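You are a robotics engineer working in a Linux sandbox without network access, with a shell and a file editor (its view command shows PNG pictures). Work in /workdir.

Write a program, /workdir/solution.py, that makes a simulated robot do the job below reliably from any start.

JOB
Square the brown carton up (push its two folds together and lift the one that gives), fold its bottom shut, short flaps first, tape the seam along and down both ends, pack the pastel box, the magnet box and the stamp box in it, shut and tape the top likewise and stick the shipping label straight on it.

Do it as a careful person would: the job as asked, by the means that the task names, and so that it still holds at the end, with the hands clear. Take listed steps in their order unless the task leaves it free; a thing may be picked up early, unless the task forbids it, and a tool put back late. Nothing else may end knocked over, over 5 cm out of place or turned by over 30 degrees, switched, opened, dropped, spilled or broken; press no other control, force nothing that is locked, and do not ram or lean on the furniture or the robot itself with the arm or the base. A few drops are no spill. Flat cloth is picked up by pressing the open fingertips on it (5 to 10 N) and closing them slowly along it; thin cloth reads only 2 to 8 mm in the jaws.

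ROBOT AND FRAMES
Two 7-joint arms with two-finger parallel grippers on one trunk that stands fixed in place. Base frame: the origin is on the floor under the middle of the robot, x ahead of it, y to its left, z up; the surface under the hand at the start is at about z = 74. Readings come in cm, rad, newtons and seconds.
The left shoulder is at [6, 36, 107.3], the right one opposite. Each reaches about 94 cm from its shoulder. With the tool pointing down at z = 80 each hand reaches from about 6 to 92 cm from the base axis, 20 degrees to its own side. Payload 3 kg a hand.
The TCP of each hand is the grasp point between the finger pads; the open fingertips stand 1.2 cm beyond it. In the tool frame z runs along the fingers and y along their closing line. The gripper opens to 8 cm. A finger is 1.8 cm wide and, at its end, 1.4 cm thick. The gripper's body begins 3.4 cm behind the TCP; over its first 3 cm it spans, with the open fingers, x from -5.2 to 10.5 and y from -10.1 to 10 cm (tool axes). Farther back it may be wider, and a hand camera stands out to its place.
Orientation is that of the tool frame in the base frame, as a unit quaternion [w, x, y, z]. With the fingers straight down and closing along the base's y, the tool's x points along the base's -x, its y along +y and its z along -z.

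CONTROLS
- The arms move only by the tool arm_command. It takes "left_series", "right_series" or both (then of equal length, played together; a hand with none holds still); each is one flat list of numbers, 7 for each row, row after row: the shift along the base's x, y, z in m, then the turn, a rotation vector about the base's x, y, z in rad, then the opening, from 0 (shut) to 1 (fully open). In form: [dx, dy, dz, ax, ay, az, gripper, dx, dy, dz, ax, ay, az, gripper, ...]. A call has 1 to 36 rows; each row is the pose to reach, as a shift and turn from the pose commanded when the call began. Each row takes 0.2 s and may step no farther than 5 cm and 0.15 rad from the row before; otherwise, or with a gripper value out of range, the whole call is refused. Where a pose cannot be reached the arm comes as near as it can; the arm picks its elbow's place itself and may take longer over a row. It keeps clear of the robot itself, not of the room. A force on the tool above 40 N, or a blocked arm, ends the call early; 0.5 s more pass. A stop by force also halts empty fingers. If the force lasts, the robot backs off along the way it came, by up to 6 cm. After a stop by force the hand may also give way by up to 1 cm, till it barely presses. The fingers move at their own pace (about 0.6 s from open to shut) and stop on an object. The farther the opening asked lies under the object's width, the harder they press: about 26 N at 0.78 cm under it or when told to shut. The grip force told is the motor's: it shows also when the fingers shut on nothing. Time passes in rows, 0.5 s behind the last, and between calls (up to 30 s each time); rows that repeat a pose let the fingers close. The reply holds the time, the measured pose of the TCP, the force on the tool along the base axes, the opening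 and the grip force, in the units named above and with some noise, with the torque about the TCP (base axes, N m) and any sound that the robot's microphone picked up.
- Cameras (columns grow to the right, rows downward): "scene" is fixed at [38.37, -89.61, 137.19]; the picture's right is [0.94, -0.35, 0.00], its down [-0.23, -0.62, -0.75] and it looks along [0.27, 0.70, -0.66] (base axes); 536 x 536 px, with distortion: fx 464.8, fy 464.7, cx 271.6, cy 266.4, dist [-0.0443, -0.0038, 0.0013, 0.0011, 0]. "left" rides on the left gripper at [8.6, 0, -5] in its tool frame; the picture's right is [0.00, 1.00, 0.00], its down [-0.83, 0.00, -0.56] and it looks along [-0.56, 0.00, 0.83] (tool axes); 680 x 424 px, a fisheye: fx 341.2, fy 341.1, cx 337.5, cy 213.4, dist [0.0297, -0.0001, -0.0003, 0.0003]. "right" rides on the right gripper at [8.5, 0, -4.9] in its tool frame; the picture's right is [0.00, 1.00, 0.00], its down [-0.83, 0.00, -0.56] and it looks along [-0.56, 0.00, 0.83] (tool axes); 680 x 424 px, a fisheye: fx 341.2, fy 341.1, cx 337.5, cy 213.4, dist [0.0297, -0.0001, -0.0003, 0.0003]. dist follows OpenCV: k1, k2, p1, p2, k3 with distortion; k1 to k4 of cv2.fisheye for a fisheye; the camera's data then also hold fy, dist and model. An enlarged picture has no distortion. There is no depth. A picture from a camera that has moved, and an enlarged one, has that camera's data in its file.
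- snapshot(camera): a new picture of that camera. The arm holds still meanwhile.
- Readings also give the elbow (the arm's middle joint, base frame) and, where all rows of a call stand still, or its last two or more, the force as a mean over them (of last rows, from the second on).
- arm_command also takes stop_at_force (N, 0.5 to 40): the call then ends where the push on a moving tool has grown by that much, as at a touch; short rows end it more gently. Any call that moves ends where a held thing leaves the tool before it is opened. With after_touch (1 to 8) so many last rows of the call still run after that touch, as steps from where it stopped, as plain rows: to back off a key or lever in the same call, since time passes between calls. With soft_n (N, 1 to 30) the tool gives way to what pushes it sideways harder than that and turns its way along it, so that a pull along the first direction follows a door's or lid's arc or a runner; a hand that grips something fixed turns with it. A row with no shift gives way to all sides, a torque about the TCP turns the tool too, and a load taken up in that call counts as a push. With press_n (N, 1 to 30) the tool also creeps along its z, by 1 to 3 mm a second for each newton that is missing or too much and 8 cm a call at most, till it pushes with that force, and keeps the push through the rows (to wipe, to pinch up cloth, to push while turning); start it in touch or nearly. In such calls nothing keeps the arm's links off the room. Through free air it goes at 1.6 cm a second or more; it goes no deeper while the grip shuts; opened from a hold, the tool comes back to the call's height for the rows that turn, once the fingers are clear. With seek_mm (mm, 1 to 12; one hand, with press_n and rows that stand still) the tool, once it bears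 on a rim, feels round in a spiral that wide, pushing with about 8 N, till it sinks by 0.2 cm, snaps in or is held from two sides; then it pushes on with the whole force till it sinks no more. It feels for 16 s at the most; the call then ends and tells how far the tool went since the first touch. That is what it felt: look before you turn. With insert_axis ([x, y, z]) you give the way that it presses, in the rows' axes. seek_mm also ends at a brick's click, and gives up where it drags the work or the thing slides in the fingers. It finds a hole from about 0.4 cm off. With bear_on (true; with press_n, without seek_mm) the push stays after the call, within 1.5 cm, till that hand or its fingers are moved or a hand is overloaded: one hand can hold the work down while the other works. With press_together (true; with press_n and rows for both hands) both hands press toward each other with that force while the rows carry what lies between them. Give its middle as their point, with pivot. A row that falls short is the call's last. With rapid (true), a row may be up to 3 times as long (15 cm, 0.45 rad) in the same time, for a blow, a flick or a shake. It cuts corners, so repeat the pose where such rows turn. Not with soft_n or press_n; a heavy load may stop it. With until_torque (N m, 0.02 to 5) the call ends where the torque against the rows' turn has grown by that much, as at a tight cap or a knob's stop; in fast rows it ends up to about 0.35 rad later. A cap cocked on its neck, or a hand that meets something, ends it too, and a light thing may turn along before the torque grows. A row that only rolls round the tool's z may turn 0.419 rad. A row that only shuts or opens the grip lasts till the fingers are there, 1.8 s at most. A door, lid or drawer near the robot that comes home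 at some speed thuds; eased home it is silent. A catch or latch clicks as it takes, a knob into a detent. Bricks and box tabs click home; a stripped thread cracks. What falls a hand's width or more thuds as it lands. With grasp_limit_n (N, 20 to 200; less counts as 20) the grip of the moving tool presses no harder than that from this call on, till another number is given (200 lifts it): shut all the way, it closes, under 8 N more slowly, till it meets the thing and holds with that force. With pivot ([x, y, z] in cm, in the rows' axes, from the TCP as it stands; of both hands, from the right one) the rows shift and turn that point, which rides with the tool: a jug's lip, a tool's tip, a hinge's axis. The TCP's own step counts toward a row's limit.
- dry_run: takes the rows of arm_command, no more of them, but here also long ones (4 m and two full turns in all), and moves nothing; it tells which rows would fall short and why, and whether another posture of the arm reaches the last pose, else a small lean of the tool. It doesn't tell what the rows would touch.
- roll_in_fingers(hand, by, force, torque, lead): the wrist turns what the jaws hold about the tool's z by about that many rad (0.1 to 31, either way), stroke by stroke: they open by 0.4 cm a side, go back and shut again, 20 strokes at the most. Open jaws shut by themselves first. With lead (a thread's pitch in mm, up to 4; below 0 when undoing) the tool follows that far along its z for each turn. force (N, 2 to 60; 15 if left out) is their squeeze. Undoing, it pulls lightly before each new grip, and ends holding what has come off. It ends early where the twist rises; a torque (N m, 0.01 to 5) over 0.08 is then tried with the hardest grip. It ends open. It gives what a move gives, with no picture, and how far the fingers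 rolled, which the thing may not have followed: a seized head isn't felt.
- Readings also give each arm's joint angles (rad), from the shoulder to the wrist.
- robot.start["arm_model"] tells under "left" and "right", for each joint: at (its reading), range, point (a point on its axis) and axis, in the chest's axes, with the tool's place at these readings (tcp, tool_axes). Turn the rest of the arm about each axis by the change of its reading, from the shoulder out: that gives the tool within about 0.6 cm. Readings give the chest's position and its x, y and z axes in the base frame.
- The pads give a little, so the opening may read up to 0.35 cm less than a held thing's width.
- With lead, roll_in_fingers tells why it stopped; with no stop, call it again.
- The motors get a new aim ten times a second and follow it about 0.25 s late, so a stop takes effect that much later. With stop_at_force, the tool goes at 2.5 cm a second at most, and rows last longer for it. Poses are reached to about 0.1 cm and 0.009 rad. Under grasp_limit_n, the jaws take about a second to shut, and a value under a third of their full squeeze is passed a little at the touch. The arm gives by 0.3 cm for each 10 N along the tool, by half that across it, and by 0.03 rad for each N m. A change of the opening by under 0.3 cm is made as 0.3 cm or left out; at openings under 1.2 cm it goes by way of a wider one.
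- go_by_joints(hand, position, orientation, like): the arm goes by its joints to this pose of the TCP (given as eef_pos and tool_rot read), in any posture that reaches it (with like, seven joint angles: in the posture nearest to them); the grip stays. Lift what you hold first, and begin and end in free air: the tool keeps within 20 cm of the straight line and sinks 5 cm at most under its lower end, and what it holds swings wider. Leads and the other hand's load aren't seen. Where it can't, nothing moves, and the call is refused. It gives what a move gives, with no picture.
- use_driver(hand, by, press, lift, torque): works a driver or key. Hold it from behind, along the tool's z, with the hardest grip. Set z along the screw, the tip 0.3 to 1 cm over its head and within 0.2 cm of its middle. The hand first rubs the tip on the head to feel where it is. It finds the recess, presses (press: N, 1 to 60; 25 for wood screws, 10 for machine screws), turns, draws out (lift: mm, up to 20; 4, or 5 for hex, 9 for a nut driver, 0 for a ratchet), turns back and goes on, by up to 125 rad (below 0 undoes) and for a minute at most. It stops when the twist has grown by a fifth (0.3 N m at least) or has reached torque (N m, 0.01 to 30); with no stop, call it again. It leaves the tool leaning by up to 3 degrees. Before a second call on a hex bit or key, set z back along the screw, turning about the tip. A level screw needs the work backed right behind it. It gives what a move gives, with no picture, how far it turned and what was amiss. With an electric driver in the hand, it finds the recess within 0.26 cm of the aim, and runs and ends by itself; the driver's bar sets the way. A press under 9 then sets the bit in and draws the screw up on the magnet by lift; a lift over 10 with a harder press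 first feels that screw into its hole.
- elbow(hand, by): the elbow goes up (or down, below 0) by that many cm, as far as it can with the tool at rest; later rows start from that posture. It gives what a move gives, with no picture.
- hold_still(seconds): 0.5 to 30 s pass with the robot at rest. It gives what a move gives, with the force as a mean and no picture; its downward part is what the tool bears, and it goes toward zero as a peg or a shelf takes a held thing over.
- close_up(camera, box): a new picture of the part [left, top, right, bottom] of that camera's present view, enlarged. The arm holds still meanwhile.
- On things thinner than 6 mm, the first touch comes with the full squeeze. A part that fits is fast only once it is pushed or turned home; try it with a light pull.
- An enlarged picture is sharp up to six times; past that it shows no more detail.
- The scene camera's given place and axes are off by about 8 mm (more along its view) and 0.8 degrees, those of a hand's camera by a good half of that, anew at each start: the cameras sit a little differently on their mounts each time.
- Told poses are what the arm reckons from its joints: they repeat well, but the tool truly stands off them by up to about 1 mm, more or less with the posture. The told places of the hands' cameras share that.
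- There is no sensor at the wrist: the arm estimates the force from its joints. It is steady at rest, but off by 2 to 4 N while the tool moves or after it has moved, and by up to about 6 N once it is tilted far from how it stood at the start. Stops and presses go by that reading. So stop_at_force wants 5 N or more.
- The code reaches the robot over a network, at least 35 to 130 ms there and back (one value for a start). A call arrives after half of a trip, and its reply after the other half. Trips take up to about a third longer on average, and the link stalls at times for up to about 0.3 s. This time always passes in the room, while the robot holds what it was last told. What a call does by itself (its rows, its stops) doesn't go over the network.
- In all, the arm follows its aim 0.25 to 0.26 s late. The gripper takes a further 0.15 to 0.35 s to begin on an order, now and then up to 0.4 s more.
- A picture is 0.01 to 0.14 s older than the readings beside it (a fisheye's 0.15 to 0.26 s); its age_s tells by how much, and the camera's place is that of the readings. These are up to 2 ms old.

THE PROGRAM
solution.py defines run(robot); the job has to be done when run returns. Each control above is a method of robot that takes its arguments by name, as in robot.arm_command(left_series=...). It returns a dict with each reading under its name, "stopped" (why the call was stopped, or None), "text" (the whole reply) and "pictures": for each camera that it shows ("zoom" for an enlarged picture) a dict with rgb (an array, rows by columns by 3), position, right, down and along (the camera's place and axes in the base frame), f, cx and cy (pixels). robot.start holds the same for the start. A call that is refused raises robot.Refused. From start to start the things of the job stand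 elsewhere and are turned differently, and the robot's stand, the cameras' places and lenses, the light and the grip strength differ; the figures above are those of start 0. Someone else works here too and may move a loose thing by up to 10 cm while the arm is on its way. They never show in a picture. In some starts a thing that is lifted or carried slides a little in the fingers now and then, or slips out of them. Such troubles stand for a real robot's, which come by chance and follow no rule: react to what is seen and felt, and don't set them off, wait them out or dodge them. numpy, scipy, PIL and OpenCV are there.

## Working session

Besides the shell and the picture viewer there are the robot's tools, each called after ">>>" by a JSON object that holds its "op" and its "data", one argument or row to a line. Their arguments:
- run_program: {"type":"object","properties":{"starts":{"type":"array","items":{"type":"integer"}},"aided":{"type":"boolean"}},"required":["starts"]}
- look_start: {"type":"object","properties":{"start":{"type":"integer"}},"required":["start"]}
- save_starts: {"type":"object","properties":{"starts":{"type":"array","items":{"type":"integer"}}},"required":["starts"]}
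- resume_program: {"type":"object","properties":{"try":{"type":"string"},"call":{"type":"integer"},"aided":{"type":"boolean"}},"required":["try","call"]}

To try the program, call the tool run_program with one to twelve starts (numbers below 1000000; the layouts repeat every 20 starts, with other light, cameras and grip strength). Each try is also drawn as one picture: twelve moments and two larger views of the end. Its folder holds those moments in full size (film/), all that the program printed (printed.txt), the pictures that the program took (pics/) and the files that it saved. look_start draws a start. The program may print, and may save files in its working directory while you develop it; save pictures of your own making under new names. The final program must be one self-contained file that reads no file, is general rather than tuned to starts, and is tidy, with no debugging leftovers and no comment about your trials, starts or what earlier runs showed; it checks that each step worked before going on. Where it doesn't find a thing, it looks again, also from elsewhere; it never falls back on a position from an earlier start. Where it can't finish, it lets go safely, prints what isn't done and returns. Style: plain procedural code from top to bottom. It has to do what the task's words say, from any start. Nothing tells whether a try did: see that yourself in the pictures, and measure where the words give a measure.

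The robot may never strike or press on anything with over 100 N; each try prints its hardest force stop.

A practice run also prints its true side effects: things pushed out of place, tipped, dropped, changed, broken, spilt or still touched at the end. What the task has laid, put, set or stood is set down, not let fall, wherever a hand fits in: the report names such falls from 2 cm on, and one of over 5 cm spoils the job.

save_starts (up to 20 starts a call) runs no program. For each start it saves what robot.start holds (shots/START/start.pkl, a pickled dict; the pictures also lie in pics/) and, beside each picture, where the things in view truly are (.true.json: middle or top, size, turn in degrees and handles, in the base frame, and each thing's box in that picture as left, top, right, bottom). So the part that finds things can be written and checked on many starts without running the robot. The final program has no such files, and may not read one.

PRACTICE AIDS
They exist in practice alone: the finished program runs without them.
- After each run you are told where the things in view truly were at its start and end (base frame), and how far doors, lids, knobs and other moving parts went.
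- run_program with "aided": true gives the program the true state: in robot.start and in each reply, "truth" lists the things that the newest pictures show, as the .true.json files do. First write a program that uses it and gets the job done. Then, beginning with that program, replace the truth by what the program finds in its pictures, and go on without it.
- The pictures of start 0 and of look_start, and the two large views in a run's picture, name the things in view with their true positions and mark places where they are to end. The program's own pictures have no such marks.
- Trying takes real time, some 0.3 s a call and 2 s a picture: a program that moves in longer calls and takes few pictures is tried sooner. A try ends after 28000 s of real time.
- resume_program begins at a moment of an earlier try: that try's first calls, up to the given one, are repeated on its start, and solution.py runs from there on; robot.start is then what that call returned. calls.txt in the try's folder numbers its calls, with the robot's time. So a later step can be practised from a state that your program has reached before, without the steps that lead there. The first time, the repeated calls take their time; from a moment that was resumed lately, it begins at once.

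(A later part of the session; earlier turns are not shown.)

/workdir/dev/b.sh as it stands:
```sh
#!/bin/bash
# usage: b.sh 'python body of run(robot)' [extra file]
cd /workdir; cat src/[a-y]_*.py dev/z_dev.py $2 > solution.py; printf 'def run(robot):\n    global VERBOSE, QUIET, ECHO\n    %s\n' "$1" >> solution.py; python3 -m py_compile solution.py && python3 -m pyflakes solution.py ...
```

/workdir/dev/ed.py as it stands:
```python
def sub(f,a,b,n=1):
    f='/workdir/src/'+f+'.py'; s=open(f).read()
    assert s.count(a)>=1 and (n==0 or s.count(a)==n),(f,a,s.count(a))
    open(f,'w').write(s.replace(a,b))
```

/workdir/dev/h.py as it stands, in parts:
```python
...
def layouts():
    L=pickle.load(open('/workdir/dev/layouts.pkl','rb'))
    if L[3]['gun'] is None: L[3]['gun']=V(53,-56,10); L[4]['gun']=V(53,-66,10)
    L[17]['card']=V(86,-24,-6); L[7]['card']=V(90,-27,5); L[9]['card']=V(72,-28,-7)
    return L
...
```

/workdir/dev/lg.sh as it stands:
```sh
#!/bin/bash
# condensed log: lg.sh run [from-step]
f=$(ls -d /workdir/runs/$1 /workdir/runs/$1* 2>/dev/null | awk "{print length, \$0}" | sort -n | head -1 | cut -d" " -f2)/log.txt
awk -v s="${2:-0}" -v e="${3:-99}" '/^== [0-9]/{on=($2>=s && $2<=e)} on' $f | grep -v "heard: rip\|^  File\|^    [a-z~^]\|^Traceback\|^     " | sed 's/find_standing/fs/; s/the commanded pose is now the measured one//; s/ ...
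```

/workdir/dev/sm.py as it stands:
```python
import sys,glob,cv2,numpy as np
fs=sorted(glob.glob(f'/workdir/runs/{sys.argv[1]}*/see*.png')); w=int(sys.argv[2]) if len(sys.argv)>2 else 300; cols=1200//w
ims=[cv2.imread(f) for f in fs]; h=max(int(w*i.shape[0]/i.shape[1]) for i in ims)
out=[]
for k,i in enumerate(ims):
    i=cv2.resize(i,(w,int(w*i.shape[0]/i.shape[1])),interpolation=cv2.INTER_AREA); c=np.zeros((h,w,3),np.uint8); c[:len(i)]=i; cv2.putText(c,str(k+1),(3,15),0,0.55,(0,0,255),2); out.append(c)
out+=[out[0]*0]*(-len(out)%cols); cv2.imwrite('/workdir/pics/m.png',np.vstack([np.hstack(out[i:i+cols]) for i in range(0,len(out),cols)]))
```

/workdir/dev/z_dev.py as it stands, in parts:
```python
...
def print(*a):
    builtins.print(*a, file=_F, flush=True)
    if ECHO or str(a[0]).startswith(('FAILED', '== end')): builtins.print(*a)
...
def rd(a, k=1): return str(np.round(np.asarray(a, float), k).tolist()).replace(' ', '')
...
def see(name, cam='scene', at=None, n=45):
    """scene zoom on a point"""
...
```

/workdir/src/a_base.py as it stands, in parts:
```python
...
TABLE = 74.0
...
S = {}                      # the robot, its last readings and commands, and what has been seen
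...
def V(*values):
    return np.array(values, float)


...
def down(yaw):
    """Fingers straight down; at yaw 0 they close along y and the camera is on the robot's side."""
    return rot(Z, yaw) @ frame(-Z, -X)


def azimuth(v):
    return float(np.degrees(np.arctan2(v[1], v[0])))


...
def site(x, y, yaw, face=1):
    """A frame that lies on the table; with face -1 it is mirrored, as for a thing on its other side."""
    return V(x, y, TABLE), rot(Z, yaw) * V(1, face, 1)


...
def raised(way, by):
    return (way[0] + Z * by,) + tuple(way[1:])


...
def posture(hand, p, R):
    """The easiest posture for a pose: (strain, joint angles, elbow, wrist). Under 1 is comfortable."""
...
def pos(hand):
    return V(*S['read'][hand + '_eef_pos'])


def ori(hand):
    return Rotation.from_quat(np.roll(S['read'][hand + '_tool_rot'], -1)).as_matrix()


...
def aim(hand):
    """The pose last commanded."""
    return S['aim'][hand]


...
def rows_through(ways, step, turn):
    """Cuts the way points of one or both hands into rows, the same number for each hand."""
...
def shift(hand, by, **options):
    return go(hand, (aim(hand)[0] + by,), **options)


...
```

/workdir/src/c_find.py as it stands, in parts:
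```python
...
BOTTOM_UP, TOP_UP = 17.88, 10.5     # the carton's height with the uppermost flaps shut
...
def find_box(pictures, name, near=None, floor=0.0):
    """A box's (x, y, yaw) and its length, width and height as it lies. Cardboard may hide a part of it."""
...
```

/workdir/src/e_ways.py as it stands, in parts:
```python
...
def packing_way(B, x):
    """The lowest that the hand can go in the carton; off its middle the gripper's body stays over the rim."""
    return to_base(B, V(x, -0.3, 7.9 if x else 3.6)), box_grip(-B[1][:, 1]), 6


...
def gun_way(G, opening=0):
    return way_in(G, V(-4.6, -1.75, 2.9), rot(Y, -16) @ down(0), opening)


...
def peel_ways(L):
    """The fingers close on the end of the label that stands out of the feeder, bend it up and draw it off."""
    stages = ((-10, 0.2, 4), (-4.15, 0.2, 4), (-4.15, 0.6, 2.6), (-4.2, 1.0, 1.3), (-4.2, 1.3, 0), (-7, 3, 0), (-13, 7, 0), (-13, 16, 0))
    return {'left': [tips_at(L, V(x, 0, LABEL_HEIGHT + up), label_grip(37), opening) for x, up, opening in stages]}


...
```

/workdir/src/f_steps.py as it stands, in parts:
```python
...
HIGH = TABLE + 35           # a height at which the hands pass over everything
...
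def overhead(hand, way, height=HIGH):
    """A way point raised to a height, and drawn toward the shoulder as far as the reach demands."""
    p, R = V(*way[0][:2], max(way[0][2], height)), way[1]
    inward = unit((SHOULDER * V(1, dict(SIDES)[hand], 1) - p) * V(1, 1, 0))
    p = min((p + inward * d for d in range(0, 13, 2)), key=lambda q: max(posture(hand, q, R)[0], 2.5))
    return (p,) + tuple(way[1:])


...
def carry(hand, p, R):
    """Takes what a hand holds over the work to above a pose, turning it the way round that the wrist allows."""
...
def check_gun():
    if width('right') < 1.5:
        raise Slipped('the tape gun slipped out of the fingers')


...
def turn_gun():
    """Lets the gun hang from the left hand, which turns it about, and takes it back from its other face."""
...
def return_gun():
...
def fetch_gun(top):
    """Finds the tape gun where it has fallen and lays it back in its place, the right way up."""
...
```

```bash
cd /workdir; tail -36 runs/073_start7/calls.txt | head -10 | tr '\n' ';'; ls runs/073_start7/film; sed -n 143,148p runs/065_start7/calls.txt | tr '\n' ';'; dev/lg.sh 065_start7 5 | head; dev/lg.sh 065_start19 5 | head -8;  sed -n 186,192p runs/065_start19/calls.txt | tr '\n' ';'; sed -n 210,215p runs/071_start19/calls.txt | tr '\n' ';'
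```

```text
211 333.8 s hold_still;212 333.9 s snapshot;213 340.0 s arm_command;214 341.8 s arm_command;215 343.5 s arm_command;216 345.3 s arm_command;217 347.4 s arm_command;218 348.6 s arm_command;219 349.9 s arm_command;220 350.7 s arm_command;00_300s.png
01_300s.png
02_316s.png
03_316s.png
04_334s.png
05_334s.png
06_356s.png
07_356s.png
08_376s.png
09_376s.png
10_381s.png
11_381s.png
143 234.9 s hold_still;144 235.0 s snapshot;145 236.1 s hold_still;146 236.2 s snapshot;147 237.9 s arm_command;148 240.1 s arm_command;== 5 tape_bottom at call 146 t=236
  #167 find_gun: red ta [62.9,-55.4,9.9]
   #173 MOVED red tape g [62.9,-55.6,76.9]>[62.8,-55.4,80] yaw 10>10 tilt 0
   #174 MOVED red tape g [62.8,-55.4,80]>[62.8,-55.4,101] yaw 10>10 tilt 2
   #175 arm_co R[67.2,-43.1,111]F[1,1,-1]w0 heard: thud | stopped in row 10 (right hand): the held thing left the tool; 
   #198 MOVED red tape g [62.8,-55.4,101]>[64.9,-40.9,76.9] yaw 10>-9 tilt 0
  #210 fs: [56.6,-23,18][90,54,53,75,78] fill 0.96 err [0.1,0.2,-0.1] b:53,53,95,96 t:2,1,?,? th87,
FAILED at call 210 tape_bottom>seal>need <run_path>.Failed: the tape does not hold the flaps shut 
<run_path>.Failed: the tape does not hold the flaps shut

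== 5 tape_bottom at call 190 t=303
  #211 find_gun: red ta [63,-60.6,10]
   #217 MOVED red tape g [62.9,-60.6,76.9]>[62.9,-60.6,79.9] yaw 10>10 tilt 0
   #218 MOVED red tape g [62.9,-60.6,79.9]>[60.7,-63,76.9] yaw 10>8 tilt 0
   #218 arm_co R[58.8,-63.1,89.5]F[-2,2,-1]w0 stopped in row 5 (right hand): the held thing left the tool; 
   #242 arm_co R[58.9,-63.1,80.6]F[-4,1,4]w0 stopped in row 25 (right hand): the force on the tool passed its limit at 40 N 
  #254 fs: [57.1,-23.4,18][90,53,53,64,76] fill 0.97 err [0.2,-0.1,0.4] b:53,53,94,97 t:2,1,0,-0 th87,
FAILED at call 254 tape_bottom>seal>need <run_path>.Failed: the tape does not hold the flaps shut 
186 301.0 s arm_command;187 302.1 s hold_still;188 302.2 s snapshot;189 303.4 s hold_still;190 303.5 s snapshot;191 305.3 s arm_command;192 307.0 s arm_command;210 336.6 s arm_command;211 338.5 s arm_command;212 340.4 s arm_command;213 342.1 s arm_command;214 344.1 s arm_command;215 345.5 s arm_command;
```

```bash
cd /workdir; cat > dev/x.py <<'E'
def x1():
    global VERBOSE
    VERBOSE=True
    def t():
        r=S['robot'].snapshot(camera='right'); print([ (t['centre'],t['yaw'],t['tilt'],t['handles']) for t in r['truth'] if 'gun' in t['name']], r.get('right_wrist_torque'))
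    see('',at=V(58,-51,80),n=35)
    for k in range(4):
        shift('right',Z*1.0); t()
    see('',at=V(58,-51,80),n=35)
    carry('right', V(42, -55, TABLE), down(90))
    check_gun()
    turn_gun(); return_gun()
    fetch_gun(BOTTOM_UP)
E
dev/b.sh 'ECHO=False; dev_run(robot,[x1],"073_start7",call=216)' dev/x.py
```

```text
(no output)
```

>>> {"op": "resume_program", "data": {
  "try": "073_start7",
  "call": 216,
  "aided": true
}}

```text
start 7: the program ran to its end; ended at 418 s after 40 calls; force stops 0; side effects: none; picture: runs/074_start7/film.png
truly, at the start (base frame, cm): brown carton middle [57.1, -17.6, 74.2], turned -83.0 degrees; pastel box middle [62.3, -0.2, 75.3], turned -12.0 degrees; brown carton inside top [52.7, -18.1, 81.8], turned -83.0 degrees; magnet box middle [58.1, 22.9, 75.6], turned 68.0 degrees; stamp box middle [50.0, 12.1, 75.8], turned -159.0 degrees; shipping label middle [73.7, 6.7, 81.5], turned -95.0 degrees; brown carton back bottom flap middle [50.2, -33.5, 75.1], turned to 0.0 degrees (shut 90.0, open 0.0); brown carton back wall middle [59.0, -32.4, 75.1], turned to 178.0 degrees (shut 90.0, open 0.0); brown carton front bottom flap middle [48.3, -18.7, 74.2], turned to 0.0 degrees (shut 90.0, open 0.0); brown carton left bottom flap middle [48.3, -15.1, 74.8], turned to 0.0 degrees (shut 90.0, open 0.0); brown carton left wall middle [56.7, -14.1, 74.8], turned to 2.0 degrees (shut 90.0, open 0.0); brown carton right bottom flap middle [51.0, -37.0, 74.4], turned to -0.0 degrees (shut 90.0, open 0.0); brown carton right wall middle [59.4, -36.0, 74.4], turned to 2.0 degrees (shut 90.0, open 0.0); brown carton back top flap middle [67.8, -31.4, 75.1], turned to 0.0 degrees (shut 90.0, open 0.0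); brown carton front top flap middle [66.0, -16.5, 74.2], turned to 0.0 degrees (shut 90.0, open 0.0); brown carton left top flap middle [65.1, -13.0, 74.8], turned to 0.0 degrees (shut 90.0, open 0.0)
truly, at the end (base frame, cm): brown carton middle [54.6, -15.8, 86.6], turned -163.0 degrees; pastel box middle [62.3, 0.2, 75.3], turned -15.0 degrees; brown carton inside top [56.8, -23.1, 91.1], turned -163.0 degrees; magnet box middle [58.1, 22.9, 75.6], turned 68.0 degrees; stamp box middle [50.0, 12.1, 75.8], turned -159.0 degrees; shipping label middle [73.7, 6.7, 81.5], turned -95.0 degrees; brown carton back bottom flap middle [57.5, -27.7, 94.0], turned to 53.4 degrees (shut 90.0, open 0.0); brown carton right bottom flap middle [49.4, -25.5, 90.8], turned to 97.3 degrees (shut 90.0, open 0.0); brown carton front bottom flap middle [55.4, -18.7, 94.0], turned to 53.3 degrees (shut 90.0, open 0.0); brown carton back wall middle [58.4, -30.6, 86.6], turned to 92.6 degrees (shut 90.0, open 0.0); brown carton right wall middle [45.8, -26.5, 86.6], turned to 87.4 degrees (shut 90.0, open 0.0); brown carton left bottom flap middle [63.5, -20.9, 91.0], turned to 94.6 degrees (shut 90.0, open 0.0); brown carton back top flap middle [58.4, -30.5, 77.8], turned to 1.4 degrees (shut 90.0, open 0.0); brown carton right top flap middle [45.8, -26.4, 78.2], turned to -0.0 degrees (shut 90.0, open 0.0)
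truly, parts that move: brown carton back bottom flap turns from 90 (shut) to 0 (open) degrees: 0 at the start, 0 to 86.2 on the way, 53.4 at the end; brown carton back wall turns from 90 (shut) to 0 (open) degrees: 178 at the start, 92.6 to 178 on the way, 92.6 at the end; brown carton front bottom flap turns from 90 (shut) to 0 (open) degrees: 0 at the start, 0 to 84.9 on the way, 53.3 at the end; brown carton left bottom flap turns from 90 (shut) to 0 (open) degrees: 0 at the start, 0 to 94.6 on the way, 94.6 at the end; brown carton left wall turns from 90 (shut) to 0 (open) degrees: 2 at the start, 2 to 2 on the way, 2 at the end; brown carton right bottom flap turns from 90 (shut) to 0 (open) degrees: -0 at the start, -0 to 97.3 on the way, 97.3 at the end; brown carton right wall turns from 90 (shut) to 0 (open) degrees: 2 at the start, 2 to 87.4 on the way, 87.4 at the end; brown carton back top flap turns from 90 (shut) to 0 (open) degrees: 0 at the start, 0 to 3.1 on the way, 1.4 at the end
== end at call 256 t=418
```

```bash
cd /workdir; dev/lg.sh 074_start7 | head -50; python3 dev/sm.py 074 500
```

```text
== 0 x1 at call 216 t=345
   #218 close_  7.53 times; it has an f, cx and cy of its own
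   #219 arm_co R[55.6,-49.1,80.4]F[0,0,-4]w2.2 
[([59.9, -52.2, 80.7], -17, 176, [[51.5, -47.8, 80.1]])] [0.26, 0.3, -0.02]
   #221 arm_co R[55.6,-49.2,81.5]F[1,-1,-4]w2.2 
[([59.9, -52.3, 81.7], -17, 176, [[51.5, -47.9, 81.1]])] [0.3, 0.39, -0.03]
   #223 arm_co R[55.6,-49.2,82.5]F[1,-1,-6]w2.2 
[([59.9, -52.3, 82.7], -17, 176, [[51.5, -47.9, 82.1]])] [0.21, 0.31, 0.04]
   #225 arm_co R[55.5,-49.2,83.4]F[2,-1,-4]w2.2 
[([59.9, -52.3, 83.7], -17, 176, [[51.5, -47.9, 83.1]])] [0.24, 0.45, -0.15]
   #227 close_  7.53 times; it has an f, cx and cy of its own
   #228 SLID red tape g [5,1.7,0.1]>[5,1.7,0.6] yaw -90 tilt 175
   #228 arm_co R[42,-55,99]F[0,0,-4]w2.2 
   #230 arm_co L[45.2,-5.8,136.4]F[0,2,0]w5 
   #231 arm_co R[44.9,-6,123]F[2,1,-4]w2.2 
   #232 arm_co L[45.2,-5.8,130.4]F[0,1,3]w5 
   #233 arm_co L[45.2,-5.8,130.4]F[0,1,2]w2.2 
   #234 arm_co R[45,-6,123]F[2,0,0]w5 
   #235 arm_co R[37.2,-13.7,123]F[2,1,0]w5 
   #236 MOVED red tape g [44.2,-4.4,117.8]>[46.2,-7.2,118] yaw 44>-136 tilt 85
   #236 arm_co L[45.2,-5.7,130.4]F[2,1,0]w2.2 
   #237 arm_co R[45,-6,123]F[1,-1,1]w5 
   #238 arm_co R[45,-6,123]F[1,-1,1]w2.2 
   #239 arm_co L[45.2,-5.8,130.4]F[0,2,0]w5 
   #240 arm_co L[45.2,-5.7,136.5]F[0,-1,0]w5 
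   #241 arm_co R[42,-45.1,116.8]F[0,1,2]w2.2 
   #242 arm_co R[57.3,-58,99]F[0,1,0]w2.2 
   #243 arm_co R[57.3,-57.9,79.2]F[0,1,0]w2.2 
   #244 arm_co R[57.4,-58.1,77.3]F[-1,1,1]w2.2 stopped in row 6 (right hand): the force on the tool changed by as much as was asked; the commanded pose now lies on the row's line, as far alo
   #245 SLID red tape g [5,-1.7,-0]>[4.9,-1.7,0.3] yaw 10 tilt 0
   #245 arm_co R[57.3,-58,77.2]F[1,0,2]w5 
   #246 arm_co R[57.3,-58,87.2]F[0,0,-1]w5 
   #247 arm_co R[57.3,-58,87.2]F[0,1,-1]w5 
   #248 arm_co R[57.3,-58,108.9]F[0,0,-2]w5 
   #250 arm_co L[50,6,118]F[0,0,1]w8 
   #252 arm_co R[50,-42,118]F[-1,1,0]w8 
  #256 find_gun: red ta [61.7,-55.3,10,1]
== end at call 256 t=418
```

```bash
cd /workdir/dev; python3 - <<'E'
from ed import sub
sub('f_steps','''                carry('right', *gun_way(site(*S['gun rest']))[:2] if place[3] > 0 else (V(42, -55, TABLE), down(90)))
''','''                p, R, _ = gun_way(site(*S['gun rest']))
                carry('right', p, R if place[3] > 0 else down(90))
''')
sub('f_steps','(V(42, -45, HIGH + 8), down(70))','(V(54, -42, HIGH + 8), down(70))')
E
cd ..; dev/b.sh 'ECHO=False; dev_run(robot,STEPS)'
```

```text
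(no output)
```

>>> {"op": "run_program", "data": {
  "starts": [19,4,5,6],
  "aided": true
}}

```text
start 19: the program ran to its end; ended at 1148 s after 673 calls; force stops 0; side effects: none; picture: runs/075_start19/film.png
truly, at the start (base frame, cm): brown carton middle [58.3, -21.7, 74.2], turned -52.0 degrees; pastel box middle [58.0, 13.3, 75.3], turned -16.0 degrees; brown carton inside top [54.8, -24.4, 81.8], turned -52.0 degrees; magnet box middle [53.3, -1.8, 75.6], turned 17.0 degrees; stamp box middle [80.0, -11.6, 75.8], turned 124.0 degrees; shipping label middle [77.4, 8.8, 81.5], turned -97.0 degrees; label feeder middle [79.9, 8.5, 77.7], turned -97.0 degrees; brown carton front bottom flap middle [51.3, -27.1, 74.2], turned to 0.0 degrees (shut 90.0, open 0.0); brown carton back bottom flap middle [60.5, -38.9, 75.1], turned to 0.0 degrees (shut 90.0, open 0.0); brown carton left bottom flap middle [49.4, -24.1, 74.8], turned to 0.0 degrees (shut 90.0, open 0.0); brown carton left top flap middle [62.9, -13.7, 74.8], turned to 0.0 degrees (shut 90.0, open 0.0); brown carton right bottom flap middle [62.9, -41.5, 74.4], turned to -0.0 degrees (shut 90.0, open 0.0); brown carton back wall middle [67.5, -33.5, 75.1], turned to 178.0 degrees (shut 90.0, open 0.0); brown carton left wall middle [56.2, -18.9, 74.8], turned to 2.0 degrees (shut 90.0, open 0.0); brown carton front top flap middle [65.3, -16.2, 74.2], turned to 0.0 degrees (shut 90.0, open 0.0); red tape gun middle [62.9, -60.6, 76.9], turned 10.0 degrees
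truly, at the end (base frame, cm): brown carton middle [57.8, -16.0, 79.2], turned 0.0 degrees; shipping label middle [58.0, -20.5, 84.5], turned -89.0 degrees; brown carton front top flap middle [57.8, -19.8, 84.3], turned to 90.4 degrees (shut 90.0, open 0.0); brown carton back top flap middle [58.4, -27.5, 84.3], turned to 90.2 degrees (shut 90.0, open 0.0); brown carton back wall middle [58.4, -31.3, 79.2], turned to 92.5 degrees (shut 90.0, open 0.0); brown carton left top flap middle [50.7, -23.5, 83.6], turned to 95.2 degrees (shut 90.0, open 0.0); brown carton right top flap middle [65.5, -23.8, 83.6], turned to 94.3 degrees (shut 90.0, open 0.0); red tape gun middle [62.9, -60.7, 76.9], turned 10.0 degrees; brown carton left wall middle [46.9, -23.7, 79.2], turned to 87.5 degrees (shut 90.0, open 0.0); brown carton right wall middle [69.3, -23.7, 79.2], turned to 87.5 degrees (shut 90.0, open 0.0); label feeder middle [80.0, 8.5, 77.7], turned -97.0 degrees
truly, parts that move: brown carton front bottom flap turns from 90 (shut) to 0 (open) degrees: 0 at the start, 0 to 90.4 on the way, 90 at the end; brown carton back bottom flap turns from 90 (shut) to 0 (open) degrees: 0 at the start, -1.9 to 90.5 on the way, 90 at the end; brown carton left bottom flap turns from 90 (shut) to 0 (open) degrees: 0 at the start, 0 to 159 on the way, 91 at the end; brown carton left top flap turns from 90 (shut) to 0 (open) degrees: 0 at the start, -36.5 to 160.6 on the way, 95.2 at the end; brown carton right bottom flap turns from 90 (shut) to 0 (open) degrees: -0 at the start, -0.8 to 162.7 on the way, 93 at the end; brown carton back wall turns from 90 (shut) to 0 (open) degrees: 178 at the start, 70.8 to 178 on the way, 92.5 at the end; brown carton left wall turns from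 90 (shut) to 0 (open) degrees: 2 at the start, 2 to 109.2 on the way, 87.5 at the end; brown carton front top flap turns from 90 (shut) to 0 (open) degrees: 0 at the start, -123.9 to 90.4 on the way, 90.4 at the end
== end at call 672 t=1148

start 4: the program ran to its end; ended at 562 s after 330 calls; force stops 0; side effects: parcel pastels is still touched; picture: runs/075_start4/film.png
truly, at the start (base frame, cm): brown carton middle [50.3, -26.0, 74.2], turned -95.0 degrees; pastel box middle [39.7, 5.7, 75.3], turned 102.0 degrees; brown carton inside top [45.9, -25.6, 81.8], turned -95.0 degrees; magnet box middle [49.2, 4.9, 75.6], turned 59.0 degrees; stamp box middle [53.9, -6.0, 75.8], turned -112.0 degrees; shipping label middle [66.7, 3.5, 81.5], turned -85.0 degrees; brown carton back wall middle [49.0, -40.9, 75.1], turned to 178.0 degrees (shut 90.0, open 0.0); label feeder middle [69.2, 3.7, 77.7], turned -85.0 degrees; brown carton back top flap middle [57.8, -41.7, 75.1], turned to 0.0 degrees (shut 90.0, open 0.0); brown carton left wall middle [50.6, -22.5, 74.8], turned to 2.0 degrees (shut 90.0, open 0.0); brown carton front top flap middle [59.1, -26.8, 74.2], turned to 0.0 degrees (shut 90.0, open 0.0); brown carton back bottom flap middle [40.1, -40.2, 75.1], turned to 0.0 degrees (shut 90.0, open 0.0); brown carton left top flap middle [59.1, -23.3, 74.8], turned to 0.0 degrees (shut 90.0, open 0.0); brown carton front bottom flap middle [41.4, -25.2, 74.2], turned to 0.0 degrees (shut 90.0, open 0.0); brown carton left bottom flap middle [42.1, -21.8, 74.8], turned to 0.0 degrees (shut 90.0, open 0.0); brown carton right bottom flap middle [40.2, -43.7, 74.4], turned to -0.0 degrees (shut 90.0, open 0.0)
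truly, at the end (base frame, cm): brown carton middle [53.0, -22.0, 79.2], turned 54.0 degrees; pastel box middle [50.0, -10.5, 97.7], turned -175.0 degrees; brown carton inside top [59.2, -26.5, 74.8], turned 54.0 degrees; magnet box middle [49.2, 4.9, 75.6], turned 59.0 degrees; stamp box middle [50.6, -5.1, 75.8], turned -115.0 degrees; shipping label middle [66.7, 3.5, 81.5], turned -85.0 degrees; brown carton front top flap middle [50.1, -19.9, 85.6], turned to -69.6 degrees (shut 90.0, open 0.0); brown carton right top flap middle [66.5, -16.2, 87.6], turned to -16.2 degrees (shut 90.0, open 0.0); brown carton right wall middle [65.9, -17.1, 79.2], turned to 87.5 degrees (shut 90.0, open 0.0); brown carton left top flap middle [52.3, -36.2, 87.6], turned to -16.5 degrees (shut 90.0, open 0.0); brown carton front bottom flap middle [56.1, -24.2, 74.2], turned to 90.3 degrees (shut 90.0, open 0.0); brown carton right bottom flap middle [63.8, -20.3, 74.8], turned to 93.5 degrees (shut 90.0, open 0.0); brown carton back top flap middle [68.7, -32.5, 85.7], turned to -69.1 degrees (shut 90.0, open 0.0); brown carton left wall middle [52.9, -35.3, 79.2], turned to 87.5 degrees (shut 90.0, open 0.0); label feeder middle [69.2, 3.7, 77.7], turned -85.0 degrees; brown carton back wall middle [65.8, -30.4, 79.2], turned to 92.5 degrees (shut 90.0, open 0.0)
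truly, parts that move: brown carton back wall turns from 90 (shut) to 0 (open) degrees: 178 at the start, 71.3 to 178 on the way, 92.5 at the end; brown carton back top flap turns from 90 (shut) to 0 (open) degrees: 0 at the start, -123.5 to 3.7 on the way, -69.1 at the end; brown carton left wall turns from 90 (shut) to 0 (open) degrees: 2 at the start, 2 to 108.7 on the way, 87.5 at the end; brown carton front top flap turns from 90 (shut) to 0 (open) degrees: 0 at the start, -124.3 to 3.6 on the way, -69.6 at the end; brown carton back bottom flap turns from 90 (shut) to 0 (open) degrees: 0 at the start, -1.8 to 90.5 on the way, 90.1 at the end; brown carton left top flap turns from 90 (shut) to 0 (open) degrees: 0 at the start, -37.3 to 0.2 on the way, -16.5 at the end; brown carton front bottom flap turns from 90 (shut) to 0 (open) degrees: 0 at the start, 0 to 90.4 on the way, 90.3 at the end; brown carton left bottom flap turns from 90 (shut) to 0 (open) degrees: 0 at the start, -1.2 to 159.5 on the way, 91.5 at the end
FAILED at call 329 pack>put_box>need <run_path>.Failed: the pastel box could not be carried

start 5: the program ran to its end; ended at 945 s after 572 calls; force stops 0; side effects: none; picture: runs/075_start5/film.png
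truly, at the start (base frame, cm): brown carton middle [44.4, -17.1, 74.2], turned -86.0 degrees; pastel box middle [47.3, 29.1, 75.3], turned -138.0 degrees; brown carton inside top [39.9, -17.4, 81.8], turned -86.0 degrees; magnet box middle [33.0, 13.7, 75.6], turned 149.0 degrees; stamp box middle [47.8, 6.9, 75.8], turned 152.0 degrees; shipping label middle [60.6, 16.4, 81.5], turned -102.0 degrees; brown carton back top flap middle [54.3, -31.5, 75.1], turned to 0.0 degrees (shut 90.0, open 0.0); carton leaflet middle [83.0, -25.0, 87.3], turned -88.0 degrees; label feeder middle [63.2, 15.9, 77.7], turned -102.0 degrees; brown carton back wall middle [45.4, -32.1, 75.1], turned to 178.0 degrees (shut 90.0, open 0.0); brown carton front top flap middle [53.2, -16.5, 74.2], turned to 0.0 degrees (shut 90.0, open 0.0); brown carton right wall middle [45.7, -35.6, 74.4], turned to 2.0 degrees (shut 90.0, open 0.0); brown carton left top flap middle [52.6, -13.0, 74.8], turned to 0.0 degrees (shut 90.0, open 0.0); red tape gun middle [47.9, -50.6, 76.9], turned 10.0 degrees; brown carton left wall middle [44.1, -13.6, 74.8], turned to 2.0 degrees (shut 90.0, open 0.0); brown carton back bottom flap middle [36.5, -32.7, 75.1], turned to 0.0 degrees (shut 90.0, open 0.0)
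truly, at the end (base frame, cm): brown carton middle [55.3, -14.6, 79.2], turned 0.0 degrees; shipping label middle [60.6, 16.4, 81.5], turned -102.0 degrees; label feeder middle [63.2, 15.9, 77.7], turned -102.0 degrees; red tape gun middle [48.0, -50.6, 76.9], turned 10.0 degrees; brown carton front top flap middle [55.3, -18.4, 84.3], turned to 90.4 degrees (shut 90.0, open 0.0)
truly, parts that move: brown carton back top flap turns from 90 (shut) to 0 (open) degrees: 0 at the start, -123.8 to 90.5 on the way, 90.4 at the end; brown carton back wall turns from 90 (shut) to 0 (open) degrees: 178 at the start, 71.1 to 178 on the way, 92.5 at the end; brown carton front top flap turns from 90 (shut) to 0 (open) degrees: 0 at the start, -124.4 to 90.4 on the way, 90.4 at the end; brown carton right wall turns from 90 (shut) to 0 (open) degrees: 2 at the start, 2 to 108.9 on the way, 87.5 at the end; brown carton left top flap turns from 90 (shut) to 0 (open) degrees: 0 at the start, -36.6 to 158.7 on the way, 93.9 at the end; brown carton left wall turns from 90 (shut) to 0 (open) degrees: 2 at the start, 2 to 108.9 on the way, 87.5 at the end; brown carton back bottom flap turns from 90 (shut) to 0 (open) degrees: 0 at the start, -1.6 to 90.5 on the way, 90 at the end; brown carton right bottom flap turns from 90 (shut) to 0 (open) degrees: -0 at the start, -1.2 to 162.4 on the way, 92.7 at the end
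FAILED at call 571 stick_label>take_label <run_path>.Failed: the label could not be taken raise Failed('the label could not be taken')

start 6: the program ran to its end; ended at 942 s after 562 calls; force stops 0; side effects: none; picture: runs/075_start6/film.png
truly, at the start (base frame, cm): brown carton middle [45.4, -12.0, 74.2], turned -110.0 degrees; pastel box middle [35.2, 10.2, 75.3], turned -95.0 degrees; brown carton inside top [41.2, -10.5, 81.8], turned -110.0 degrees; magnet box middle [46.0, 6.9, 75.6], turned -137.0 degrees; stamp box middle [68.7, 3.5, 75.8], turned -47.0 degrees; shipping label middle [59.5, 16.7, 81.5], turned -89.0 degrees; label feeder middle [62.1, 16.8, 77.7], turned -89.0 degrees; brown carton front top flap middle [53.7, -15.0, 74.2], turned to 0.0 degrees (shut 90.0, open 0.0); brown carton left top flap middle [54.6, -11.6, 74.8], turned to 0.0 degrees (shut 90.0, open 0.0); brown carton back top flap middle [48.7, -29.1, 75.1], turned to 0.0 degrees (shut 90.0, open 0.0); brown carton left wall middle [46.6, -8.7, 74.8], turned to 2.0 degrees (shut 90.0, open 0.0); brown carton back wall middle [40.3, -26.1, 75.1], turned to 178.0 degrees (shut 90.0, open 0.0); brown carton right top flap middle [47.2, -32.3, 74.4], turned to -0.0 degrees (shut 90.0, open 0.0); brown carton right wall middle [39.2, -29.5, 74.4], turned to 2.0 degrees (shut 90.0, open 0.0); brown carton left bottom flap middle [38.5, -5.9, 74.8], turned to 0.0 degrees (shut 90.0, open 0.0); brown carton front bottom flap middle [37.0, -9.0, 74.2], turned to 0.0 degrees (shut 90.0, open 0.0)
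truly, at the end (base frame, cm): brown carton middle [54.0, -15.7, 79.2], turned 1.0 degrees; shipping label middle [54.3, -20.1, 84.5], turned -89.0 degrees; brown carton front top flap middle [54.1, -19.5, 84.3], turned to 90.6 degrees (shut 90.0, open 0.0); brown carton back top flap middle [54.5, -27.3, 84.3], turned to 90.3 degrees (shut 90.0, open 0.0); brown carton back wall middle [54.6, -31.1, 79.2], turned to 91.6 degrees (shut 90.0, open 0.0); brown carton left top flap middle [46.9, -23.4, 83.4], turned to 97.7 degrees (shut 90.0, open 0.0); red tape gun middle [47.9, -55.4, 76.9], turned 11.0 degrees; brown carton right top flap middle [61.7, -23.4, 83.7], turned to 93.6 degrees (shut 90.0, open 0.0); brown carton left wall middle [43.1, -23.5, 79.2], turned to 88.4 degrees (shut 90.0, open 0.0); label feeder middle [61.8, 17.3, 77.7], turned -93.0 degrees; brown carton right wall middle [65.5, -23.3, 79.2], turned to 88.4 degrees (shut 90.0, open 0.0); carton leaflet middle [79.7, -33.1, 87.3], turned -96.0 degrees
truly, parts that move: brown carton front top flap turns from 90 (shut) to 0 (open) degrees: 0 at the start, -123.8 to 90.6 on the way, 90.6 at the end; brown carton left top flap turns from 90 (shut) to 0 (open) degrees: 0 at the start, -37 to 164.6 on the way, 97.7 at the end; brown carton back top flap turns from 90 (shut) to 0 (open) degrees: 0 at the start, -122.3 to 90.5 on the way, 90.3 at the end; brown carton left wall turns from 90 (shut) to 0 (open) degrees: 2 at the start, 2 to 109 on the way, 88.4 at the end; brown carton back wall turns from 90 (shut) to 0 (open) degrees: 178 at the start, 71 to 178 on the way, 91.6 at the end; brown carton right top flap turns from 90 (shut) to 0 (open) degrees: -0 at the start, -36.3 to 158 on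 the way, 93.6 at the end; brown carton right wall turns from 90 (shut) to 0 (open) degrees: 2 at the start, 2 to 109 on the way, 88.4 at the end; brown carton left bottom flap turns from 90 (shut) to 0 (open) degrees: 0 at the start, -1.2 to 160.6 on the way, 92.1 at the end
== end at call 560 t=941
```

```bash
cd /workdir; cat > dev/od.sh <<'E'
#!/bin/bash
# only the odd lines
/workdir/dev/lg.sh "$@" | grep -v " fs: \|best_\|find_lying\|seam_covered: True\|shows_inside: True\|heard: snap$\|find_box.*err \[-\?0[.0-9]*,-\?0[.0-9]*,\|find_gun: red ta \[\|SLID red" | awk '/^==/{h=$0;next}{if(h){print h;h=""};print}' | cut -c1-${W:-175}
E
chmod +x dev/od.sh; for s in 19 4 5 6; do echo "--- $s"; dev/od.sh 075_start$s | tail -22; done
```

```text
--- 19
== 7 open_top at call 293 t=493
   #303 arm_co L[49.9,-19.1,106.9]F[0,2,0]w8.0R[67.6,-32.6,109]F[-2,0,0]w8 left hand OOR: row 4 (row 4: joint 5, 6 at its end ; short by 1.9 cm and 0.017 rad)
   #325 MOVED magnet box [53.3,-1.8,75.6]>[54.2,1,75.6] yaw 17>17 tilt 0
   #341 MOVED stamp box [80,-11.6,75.8]>[76.2,-7.8,75.8] yaw 124>124 tilt 0
   #361 REFUSED go_by_joints it found no way there; nothing moved
== 8 pack at call 377 t=643
   #394 SLID pastel box [-0.4,-0,1.5]>[-0.5,-0,1.8] yaw 145 tilt 0
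   #417 SLID magnet box [-0.4,0,1.7]>[-0.5,0,2.2] yaw 146 tilt 0
   #443 MOVED stamp box [76.2,-7.8,78.8]>[75.4,-7.7,75.8] yaw 124>135 tilt 0
   #443 arm_co L[76.2,-7.9,90.2]F[0,0,0]w0.7 stopped in row 5 (left hand): the held thing left the tool; 
  #453 shows_inside: False
== 10 tape_top at call 523 t=898
   #531 MOVED magnet box [60,-26,78.6]>[58.5,-24.8,78.6] yaw 145>109 tilt 0
   #531 MOVED stamp box [59.9,-26,82]>[58.4,-24.8,82] yaw 146>110 tilt 0
== 11 stick_label at call 603 t=1038
   #609 MOVED magnet box [58.5,-24.8,78.6]>[58.1,-24.1,78.5] yaw 109>91 tilt 0
   #609 MOVED stamp box [58.4,-24.8,82]>[58.1,-24,81.9] yaw 110>92 tilt 0
  #622 find_label: shippi [77.3,8.8,-6.6] err [-0.1,-0,0.4] z81.5 tilt0
   #628 MOVED shipping l [77.4,8.8,81.5]>[77,8.9,83.6] yaw -97>-97 tilt 36
   #634 MOVED shipping l [58.3,-20.5,85.8]>[58,-20.5,84.5] yaw -89>-89 tilt 0
  #642 find_sheet: shippi [58.1,-20.5,0.6] err [0.1,-0,-0.4] z84.5 tilt0
  #672 find_sheet: shippi [58.1,-20.5,0.6] err [0.1,-0,-0.4] z84.5 tilt0
--- 4
== 0 survey at call 0 t=0
  #23 find_label: shippi [66.8,3.5,5.2] err [0,-0,0.2] z81.5 tilt0
== 1 open_carton at call 23 t=25
   #52 MOVED stamp box [53.9,-6,75.8]>[54.2,-5,75.8] yaw -112>-115 tilt 0
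   #53 MOVED red tape g [52.9,-60.6,76.9]>[52.9,-61.3,76.9] yaw 10>8 tilt 0
== 7 open_top at call 245 t=417
   #254 arm_co L[49.8,-19.5,106.4]F[2,0,1]w8.0R[67.5,-33,109]F[-1,-2,1]w8 left hand OOR: row 4 (row 4: joint 5, 6 at its end ; short by 2.6 cm and 0 rad)
   #277 MOVED stamp box [54.2,-5,75.8]>[50.6,-5.1,75.8] yaw -115>-115 tilt 0
   #297 REFUSED go_by_joints it found no way there; nothing moved
   #305 arm_co L[65.2,-17.8,100]F[0,-1,0]w8.0R[54.1,-35,102.1]F[0,1,0]w8 left hand OOR: row 1 (row 1: the arm is stretched; short by 2 cm and 0 rad)
== 8 pack at call 313 t=534
   #326 arm_co L[52.1,-13.9,99]F[0,0,1]w4.8 left hand OOR: row 19 (row 19: joint 1 at its end ; short by 2.1 cm and 0.035 rad)
   #327 arm_co L[52,-14,99]F[0,0,0]w4.8 left hand OOR: row 3 (row 3: joint 1 at its end ; short by 2.2 cm and 0.052 rad)
   #328 arm_co L[52,-14,99]F[1,0,0]w4.8 left hand OOR: row 3 (row 3: joint 1 at its end ; short by 3 cm and 0.052 rad)
   #329 arm_co L[50.1,-10.5,99.1]F[2,-1,1]w4.8 left hand OOR: row 11 (row 11: joint 1 at its end ; short by 0.5 cm and 0.105 rad)
FAILED at call 329 pack>put_box>need <run_path>.Failed: the pastel box could not be carried 
<run_path>.Failed: the pastel box could not be carried

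--- 5
   #439 MOVED pastel box [58,-21.9,75.7]>[55.4,-21.8,75.7] yaw 146>111 tilt 0
   #439 MOVED magnet box [58.1,-22,78.6]>[55.4,-21.9,78.6] yaw -34>-70 tilt 0
   #439 MOVED stamp box [58,-21.8,82]>[55.4,-21.7,82] yaw 146>111 tilt 0
== 11 stick_label at call 510 t=854
   #516 MOVED pastel box [55.4,-21.8,75.7]>[55.8,-22.8,75.6] yaw 111>92 tilt 0
   #516 MOVED magnet box [55.4,-21.9,78.6]>[55.8,-22.9,78.5] yaw -70>-89 tilt 0
   #516 MOVED stamp box [55.4,-21.7,82]>[55.9,-22.7,81.9] yaw 111>91 tilt 0
  #529 find_label: shippi [60.7,16.5,-11.6] err [0.1,0.1,0.4] z81.5 tilt0
   #532 arm_co L[50,18.7,101.1]F[-2,-1,3]w4 left hand OOR: row 3 (row 3: joint 6 at its end ; short by 3.4 cm and 0 rad)
   #533 arm_co L[50,18.7,100.8]F[-2,-1,2]w4 left hand OOR: row 1 (row 1: joint 6 at its end ; short by 3.4 cm and 0 rad)
  #541 find_label: shippi [60.7,16.4,-11.4] err [0.1,0,0.6] z81.5 tilt0
   #544 arm_co L[50,18.6,99.7]F[-2,-2,4]w4 left hand OOR: row 3 (row 3: joint 6 at its end ; short by 1.9 cm and 0 rad)
   #545 arm_co L[50,18.5,99.5]F[-2,-1,4]w4 left hand OOR: row 1 (row 1: joint 6 at its end ; short by 3.4 cm and 0 rad)
  #553 find_label: shippi [60.8,16.5,-10.9] err [0.2,0.1,1.1] z81.5 tilt0
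   #556 arm_co L[50,18.5,98.8]F[-1,-2,4]w4 left hand OOR: row 3 (row 3: joint 6 at its end ; short by 1.1 cm and 0.017 rad)
   #557 arm_co L[49.9,18.5,98.5]F[0,-1,2]w4 left hand OOR: row 1 (row 1: joint 6 at its end ; short by 2.9 cm and 0.017 rad)
  #565 find_label: shippi [60.7,16.5,-11.6] err [0.1,0.1,0.4] z81.5 tilt0
   #568 arm_co L[50,18.7,101.1]F[-1,-1,2]w4 left hand OOR: row 3 (row 3: joint 6 at its end ; short by 3.4 cm and 0 rad)
   #569 arm_co L[49.8,18.7,98.6]F[0,-2,4]w4 left hand OOR: row 1 (row 1: joint 6 at its end ; short by 1.3 cm and 0.035 rad)
FAILED at call 571 stick_label>take_label <run_path>.Failed: the label could not be taken raise Failed('the label could not be taken')
<run_path>.Failed: the label could not be taken

--- 6
  #23 find_label: shippi [59.5,16.6,0.9] err [0,-0.1,-0.1] z81.5 tilt0
== 1 open_carton at call 23 t=27
   #54 MOVED shipping l [59.5,16.7,81.5]>[59.3,17.4,81.5] yaw -89>-93 tilt 0
   #54 MOVED label feed [62.1,16.8,77.7]>[61.9,17.3,77.7] yaw -89>-93 tilt 0
== 7 open_top at call 249 t=420
   #283 REFUSED go_by_joints it found no way there; nothing moved
   #284 REFUSED go_by_joints it found no way there; nothing moved
== 8 pack at call 298 t=502
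   #313 SLID pastel box [-0.3,-0.1,1.4]>[-0.5,-0,1.8] yaw 143 tilt 0
== 10 tape_top at call 409 t=690
   #417 MOVED pastel box [54.5,-23.5,75.7]>[54.5,-23.7,75.7] yaw 143>110 tilt 0
   #417 MOVED magnet box [54.5,-23.6,78.6]>[54.4,-23.8,78.6] yaw 143>111 tilt 0
   #417 MOVED stamp box [54.6,-23.7,82]>[54.4,-23.9,82] yaw 143>111 tilt 0
== 11 stick_label at call 490 t=833
   #496 MOVED pastel box [54.5,-23.7,75.7]>[54.5,-23.8,75.7] yaw 110>90 tilt 0
   #496 MOVED magnet box [54.4,-23.8,78.6]>[54.4,-23.9,78.5] yaw 111>91 tilt 0
   #496 MOVED stamp box [54.4,-23.9,82]>[54.4,-23.9,81.9] yaw 111>91 tilt 0
  #509 find_label: shippi [59.3,17.3,-2.4] err [-0,-0.1,0.6] z81.5 tilt0
   #515 MOVED shipping l [59.3,17.4,81.5]>[59.6,17.4,82.7] yaw -93>-93 tilt 0
   #521 MOVED shipping l [54.8,-20.2,85.8]>[54.2,-20.1,84.6] yaw -89>-89 tilt 2
  #529 find_sheet: shippi [54.3,-20.1,0.9] err [0.1,-0,-0.1] z84.6 tilt2
  #560 find_sheet: shippi [54.2,-20.1,1.3] err [-0.1,-0,0.3] z84.5 tilt1
```

```bash
cd /workdir/dev; cat > t2.py <<'E'
from h import *
for n,l in layouts().items():
    w=peel_ways(site(*l['label']))['left']
    r=[posture('left',*x[:2]) for x in (overhead('left',w[0]),raised(w[0],4),w[0],w[1],w[6],w[7])]
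    print(n,np.round(l['label']),[round(float(x[0]),1) for x in r], np.round(r[0][1],1), r[2][1] is not None and np.round(r[2][1],1))
E
python3 t2.py | sed -n '4,7p;10p;12,13p;17p'; cat > x.py <<'E'
def x1():
    global VERBOSE
    print(rd(S['read']['left_joint angles']), rd(posture('left',*aim('left'))[1]), rd(S['read']['left_elbow']))
    f=move
    def m(ways,**k):
        rows=rows_through(ways,k.get('step',4),k.get('turn',8))['left']
        for i in range(0,len(rows),4):
            ok=f({'left':rows[i:i+4]}); print(rd(pos('left'),0),round(azimuth(ori('left')[:,0])),rd(S['read']['left_joint angles']), rd(posture('left',*aim('left'))[1]), rd(S['read']['left_elbow'],0))
            if not ok: return False
        return True
    globals()['move']=m
    carry('left',*packing_way(site(*S['carton']),0)[:2])
E
cd ..; dev/b.sh 'ECHO=False; dev_run(robot,[x1],"075_start4",call=325)' dev/x.py; sed -n 322,327p runs/075_start4/calls.txt | tr '\n' ';'
```

```text
3 [69. 11. -3.] [0.3, 0.6, 0.7, 0.6, 0.6, 0.5] [-0.2 -0.1  0.5  2.4 -1.5  0.2  0.2] [ 0.4  0.4  0.   2.2 -2.4  0.5  1.2]
4 [67.  4.  5.] [0.2, 0.4, 0.4, 0.4, 0.4, 0.5] [-0.  -0.1  0.7  2.3 -1.3  0.6  0.2] [ 0.7  0.5 -0.1  2.1 -2.   0.6  1. ]
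5 [ 61.  16. -12.] [0.2, 1.6, 2.4, 2.0, 1.3, 0.7] [ 0.3 -0.3  0.4  2.8  1.1 -0.3 -2.3] [-0.8  0.5  1.   2.6 -2.8  0.8  0.9]
6 [60. 17.  1.] [0.2, 0.6, 0.7, 0.7, 0.6, 0.4] [ 0.2 -0.5  0.2  2.7 -1.4  0.2  0.1] [ 0.4  0.3  0.1  2.6 -2.4  0.7  1.3]
9 [64. 11. -7.] [0.3, 0.7, 0.7, 0.7, 0.6, 0.5] [-0.6 -0.5  1.   2.7 -0.3 -0.1 -0.8] [ 0.4  0.4  0.1  2.4 -2.5  0.6  1.3]
11 [55. 23. 20.] [0.2, 0.4, 0.4, 0.5, 0.5, 0.7] [ 0.5 -0.6  0.1  2.8 -1.2  0.7  0.2] [ 0.6  0.2  0.   2.7 -2.   0.8  1.3]
12 [51. 13.  0.] [0.4, 0.6, 0.5, 0.6, 0.7, 1.0] [ 0.8 -0.7 -0.1  2.8 -1.4  0.6  0.2] [ 0.8  0.2 -0.   2.7 -2.2  0.8  1.3]
16 [60. 11. -6.] [0.3, 0.6, 0.7, 0.7, 0.6, 0.5] [ 0.2 -0.4  0.2  2.6 -1.5  0.2  0.2] [ 0.5  0.3  0.   2.5 -2.5  0.6  1.3]
322 549.5 s arm_command;323 550.7 s arm_command;324 551.8 s hold_still;325 551.9 s snapshot;326 556.7 s arm_command;327 558.0 s arm_command;
```

>>> {"op": "resume_program", "data": {
  "try": "075_start4",
  "call": 325
}}

```text
start 4: the program ran to its end; ended at 559 s after 5 calls; force stops 0; side effects: parcel pastels is still touched; picture: runs/076_start4/film.png
truly, at the start (base frame, cm): brown carton middle [50.3, -26.0, 74.2], turned -95.0 degrees; pastel box middle [39.7, 5.7, 75.3], turned 102.0 degrees; brown carton inside top [45.9, -25.6, 81.8], turned -95.0 degrees; magnet box middle [49.2, 4.9, 75.6], turned 59.0 degrees; stamp box middle [53.9, -6.0, 75.8], turned -112.0 degrees; shipping label middle [66.7, 3.5, 81.5], turned -85.0 degrees; brown carton back wall middle [49.0, -40.9, 75.1], turned to 178.0 degrees (shut 90.0, open 0.0); label feeder middle [69.2, 3.7, 77.7], turned -85.0 degrees; brown carton back top flap middle [57.8, -41.7, 75.1], turned to 0.0 degrees (shut 90.0, open 0.0); brown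 carton left wall middle [50.6, -22.5, 74.8], turned to 2.0 degrees (shut 90.0, open 0.0); brown carton front top flap middle [59.1, -26.8, 74.2], turned to 0.0 degrees (shut 90.0, open 0.0); brown carton back bottom flap middle [40.1, -40.2, 75.1], turned to 0.0 degrees (shut 90.0, open 0.0); brown carton left top flap middle [59.1, -23.3, 74.8], turned to 0.0 degrees (shut 90.0, open 0.0); brown carton front bottom flap middle [41.4, -25.2, 74.2], turned to 0.0 degrees (shut 90.0, open 0.0); brown carton left bottom flap middle [42.1, -21.8, 74.8], turned to 0.0 degrees (shut 90.0, open 0.0); brown carton right bottom flap middle [40.2, -43.7, 74.4], turned to -0.0 degrees (shut 90.0, open 0.0)
truly, at the end (base frame, cm): brown carton middle [52.9, -22.1, 79.2], turned 54.0 degrees; pastel box middle [52.0, -13.9, 97.5], turned 129.0 degrees; brown carton inside top [59.2, -26.5, 74.8], turned 54.0 degrees; magnet box middle [49.2, 4.9, 75.6], turned 59.0 degrees; stamp box middle [50.6, -5.1, 75.8], turned -115.0 degrees; shipping label middle [66.7, 3.5, 81.5], turned -85.0 degrees; brown carton front top flap middle [50.0, -20.0, 85.6], turned to -69.6 degrees (shut 90.0, open 0.0); brown carton right top flap middle [66.4, -16.3, 87.6], turned to -15.9 degrees (shut 90.0, open 0.0); brown carton right wall middle [65.9, -17.2, 79.2], turned to 87.5 degrees (shut 90.0, open 0.0); brown carton left top flap middle [52.3, -36.3, 87.6], turned to -16.3 degrees (shut 90.0, open 0.0); brown carton front bottom flap middle [56.1, -24.3, 74.2], turned to 90.3 degrees (shut 90.0, open 0.0); brown carton right bottom flap middle [63.8, -20.4, 74.8], turned to 93.5 degrees (shut 90.0, open 0.0); brown carton back top flap middle [68.7, -32.6, 85.7], turned to -69.2 degrees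 (shut 90.0, open 0.0); brown carton left wall middle [52.9, -35.4, 79.2], turned to 87.5 degrees (shut 90.0, open 0.0); brown carton back wall middle [65.8, -30.5, 79.2], turned to 92.5 degrees (shut 90.0, open 0.0); brown carton left bottom flap middle [55.0, -32.2, 74.7], turned to 91.5 degrees (shut 90.0, open 0.0)
truly, parts that move: brown carton back wall turns from 90 (shut) to 0 (open) degrees: 178 at the start, 71.3 to 178 on the way, 92.5 at the end; brown carton back top flap turns from 90 (shut) to 0 (open) degrees: 0 at the start, -123.5 to 3.7 on the way, -69.2 at the end; brown carton left wall turns from 90 (shut) to 0 (open) degrees: 2 at the start, 2 to 108.7 on the way, 87.5 at the end; brown carton front top flap turns from 90 (shut) to 0 (open) degrees: 0 at the start, -124.3 to 3.6 on the way, -69.6 at the end; brown carton back bottom flap turns from 90 (shut) to 0 (open) degrees: 0 at the start, -1.8 to 90.5 on the way, 90.1 at the end; brown carton left top flap turns from 90 (shut) to 0 (open) degrees: 0 at the start, -36.7 to 0.2 on the way, -16.3 at the end; brown carton front bottom flap turns from 90 (shut) to 0 (open) degrees: 0 at the start, 0 to 90.4 on the way, 90.3 at the end; brown carton left bottom flap turns from 90 (shut) to 0 (open) degrees: 0 at the start, -1.2 to 159.5 on the way, 91.5 at the end
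== end at call 330 t=559
```

```bash
cd /workdir; dev/lg.sh 076_start4 | head -30
```

```text
== 0 x1 at call 325 t=552
[2.6,-0.8,-2.1,2.5,-1.5,0.4,-2.9] [0.4,0.3,0.4,2.6,0.8,0,1.8] [30.9,44.1,126.8]
[40,6,90] -78 [2.2,-0.7,-1.7,2.6,-1.1,0.6,-3.1] [2.3,0.2,-1.5,2.6,0.9,0.4,1.8] [25,48,131]
[41,4,99] -76 [2,-0.7,-1.4,2.5,-0.9,0.8,-3.1] [1.9,-0.5,-1.2,2.6,-0.6,0.6,-3.4] [22,50,132]
[45,-3,99] -66 [2.4,-0.6,-1.6,2.3,-0.8,0.7,-3] [-0.7,0.2,1.4,2.3,-0.2,0.5,-3.4] [25,42,133]
[50,-10,99] -56 [2.8,-0.6,-1.9,2,-0.8,0.8,-2.8] [0.7,0.2,0.1,2,0,0.6,-3.3] [29,35,131]
   #330 arm_co L[52,-13.9,98.9]F[0,-1,1]w4.8 left hand OOR: row 3 (row 3: joint 1 at its end ; short by 2.1 cm and 0.035 rad)
[52,-14,99] -51 [2.9,-1.2,-1.6,1.8,-1.4,1.3,-2.5] [0.8,0.4,0,1.9,0,0.6,-3.2] [37,36,118]
== end at call 330 t=559
```

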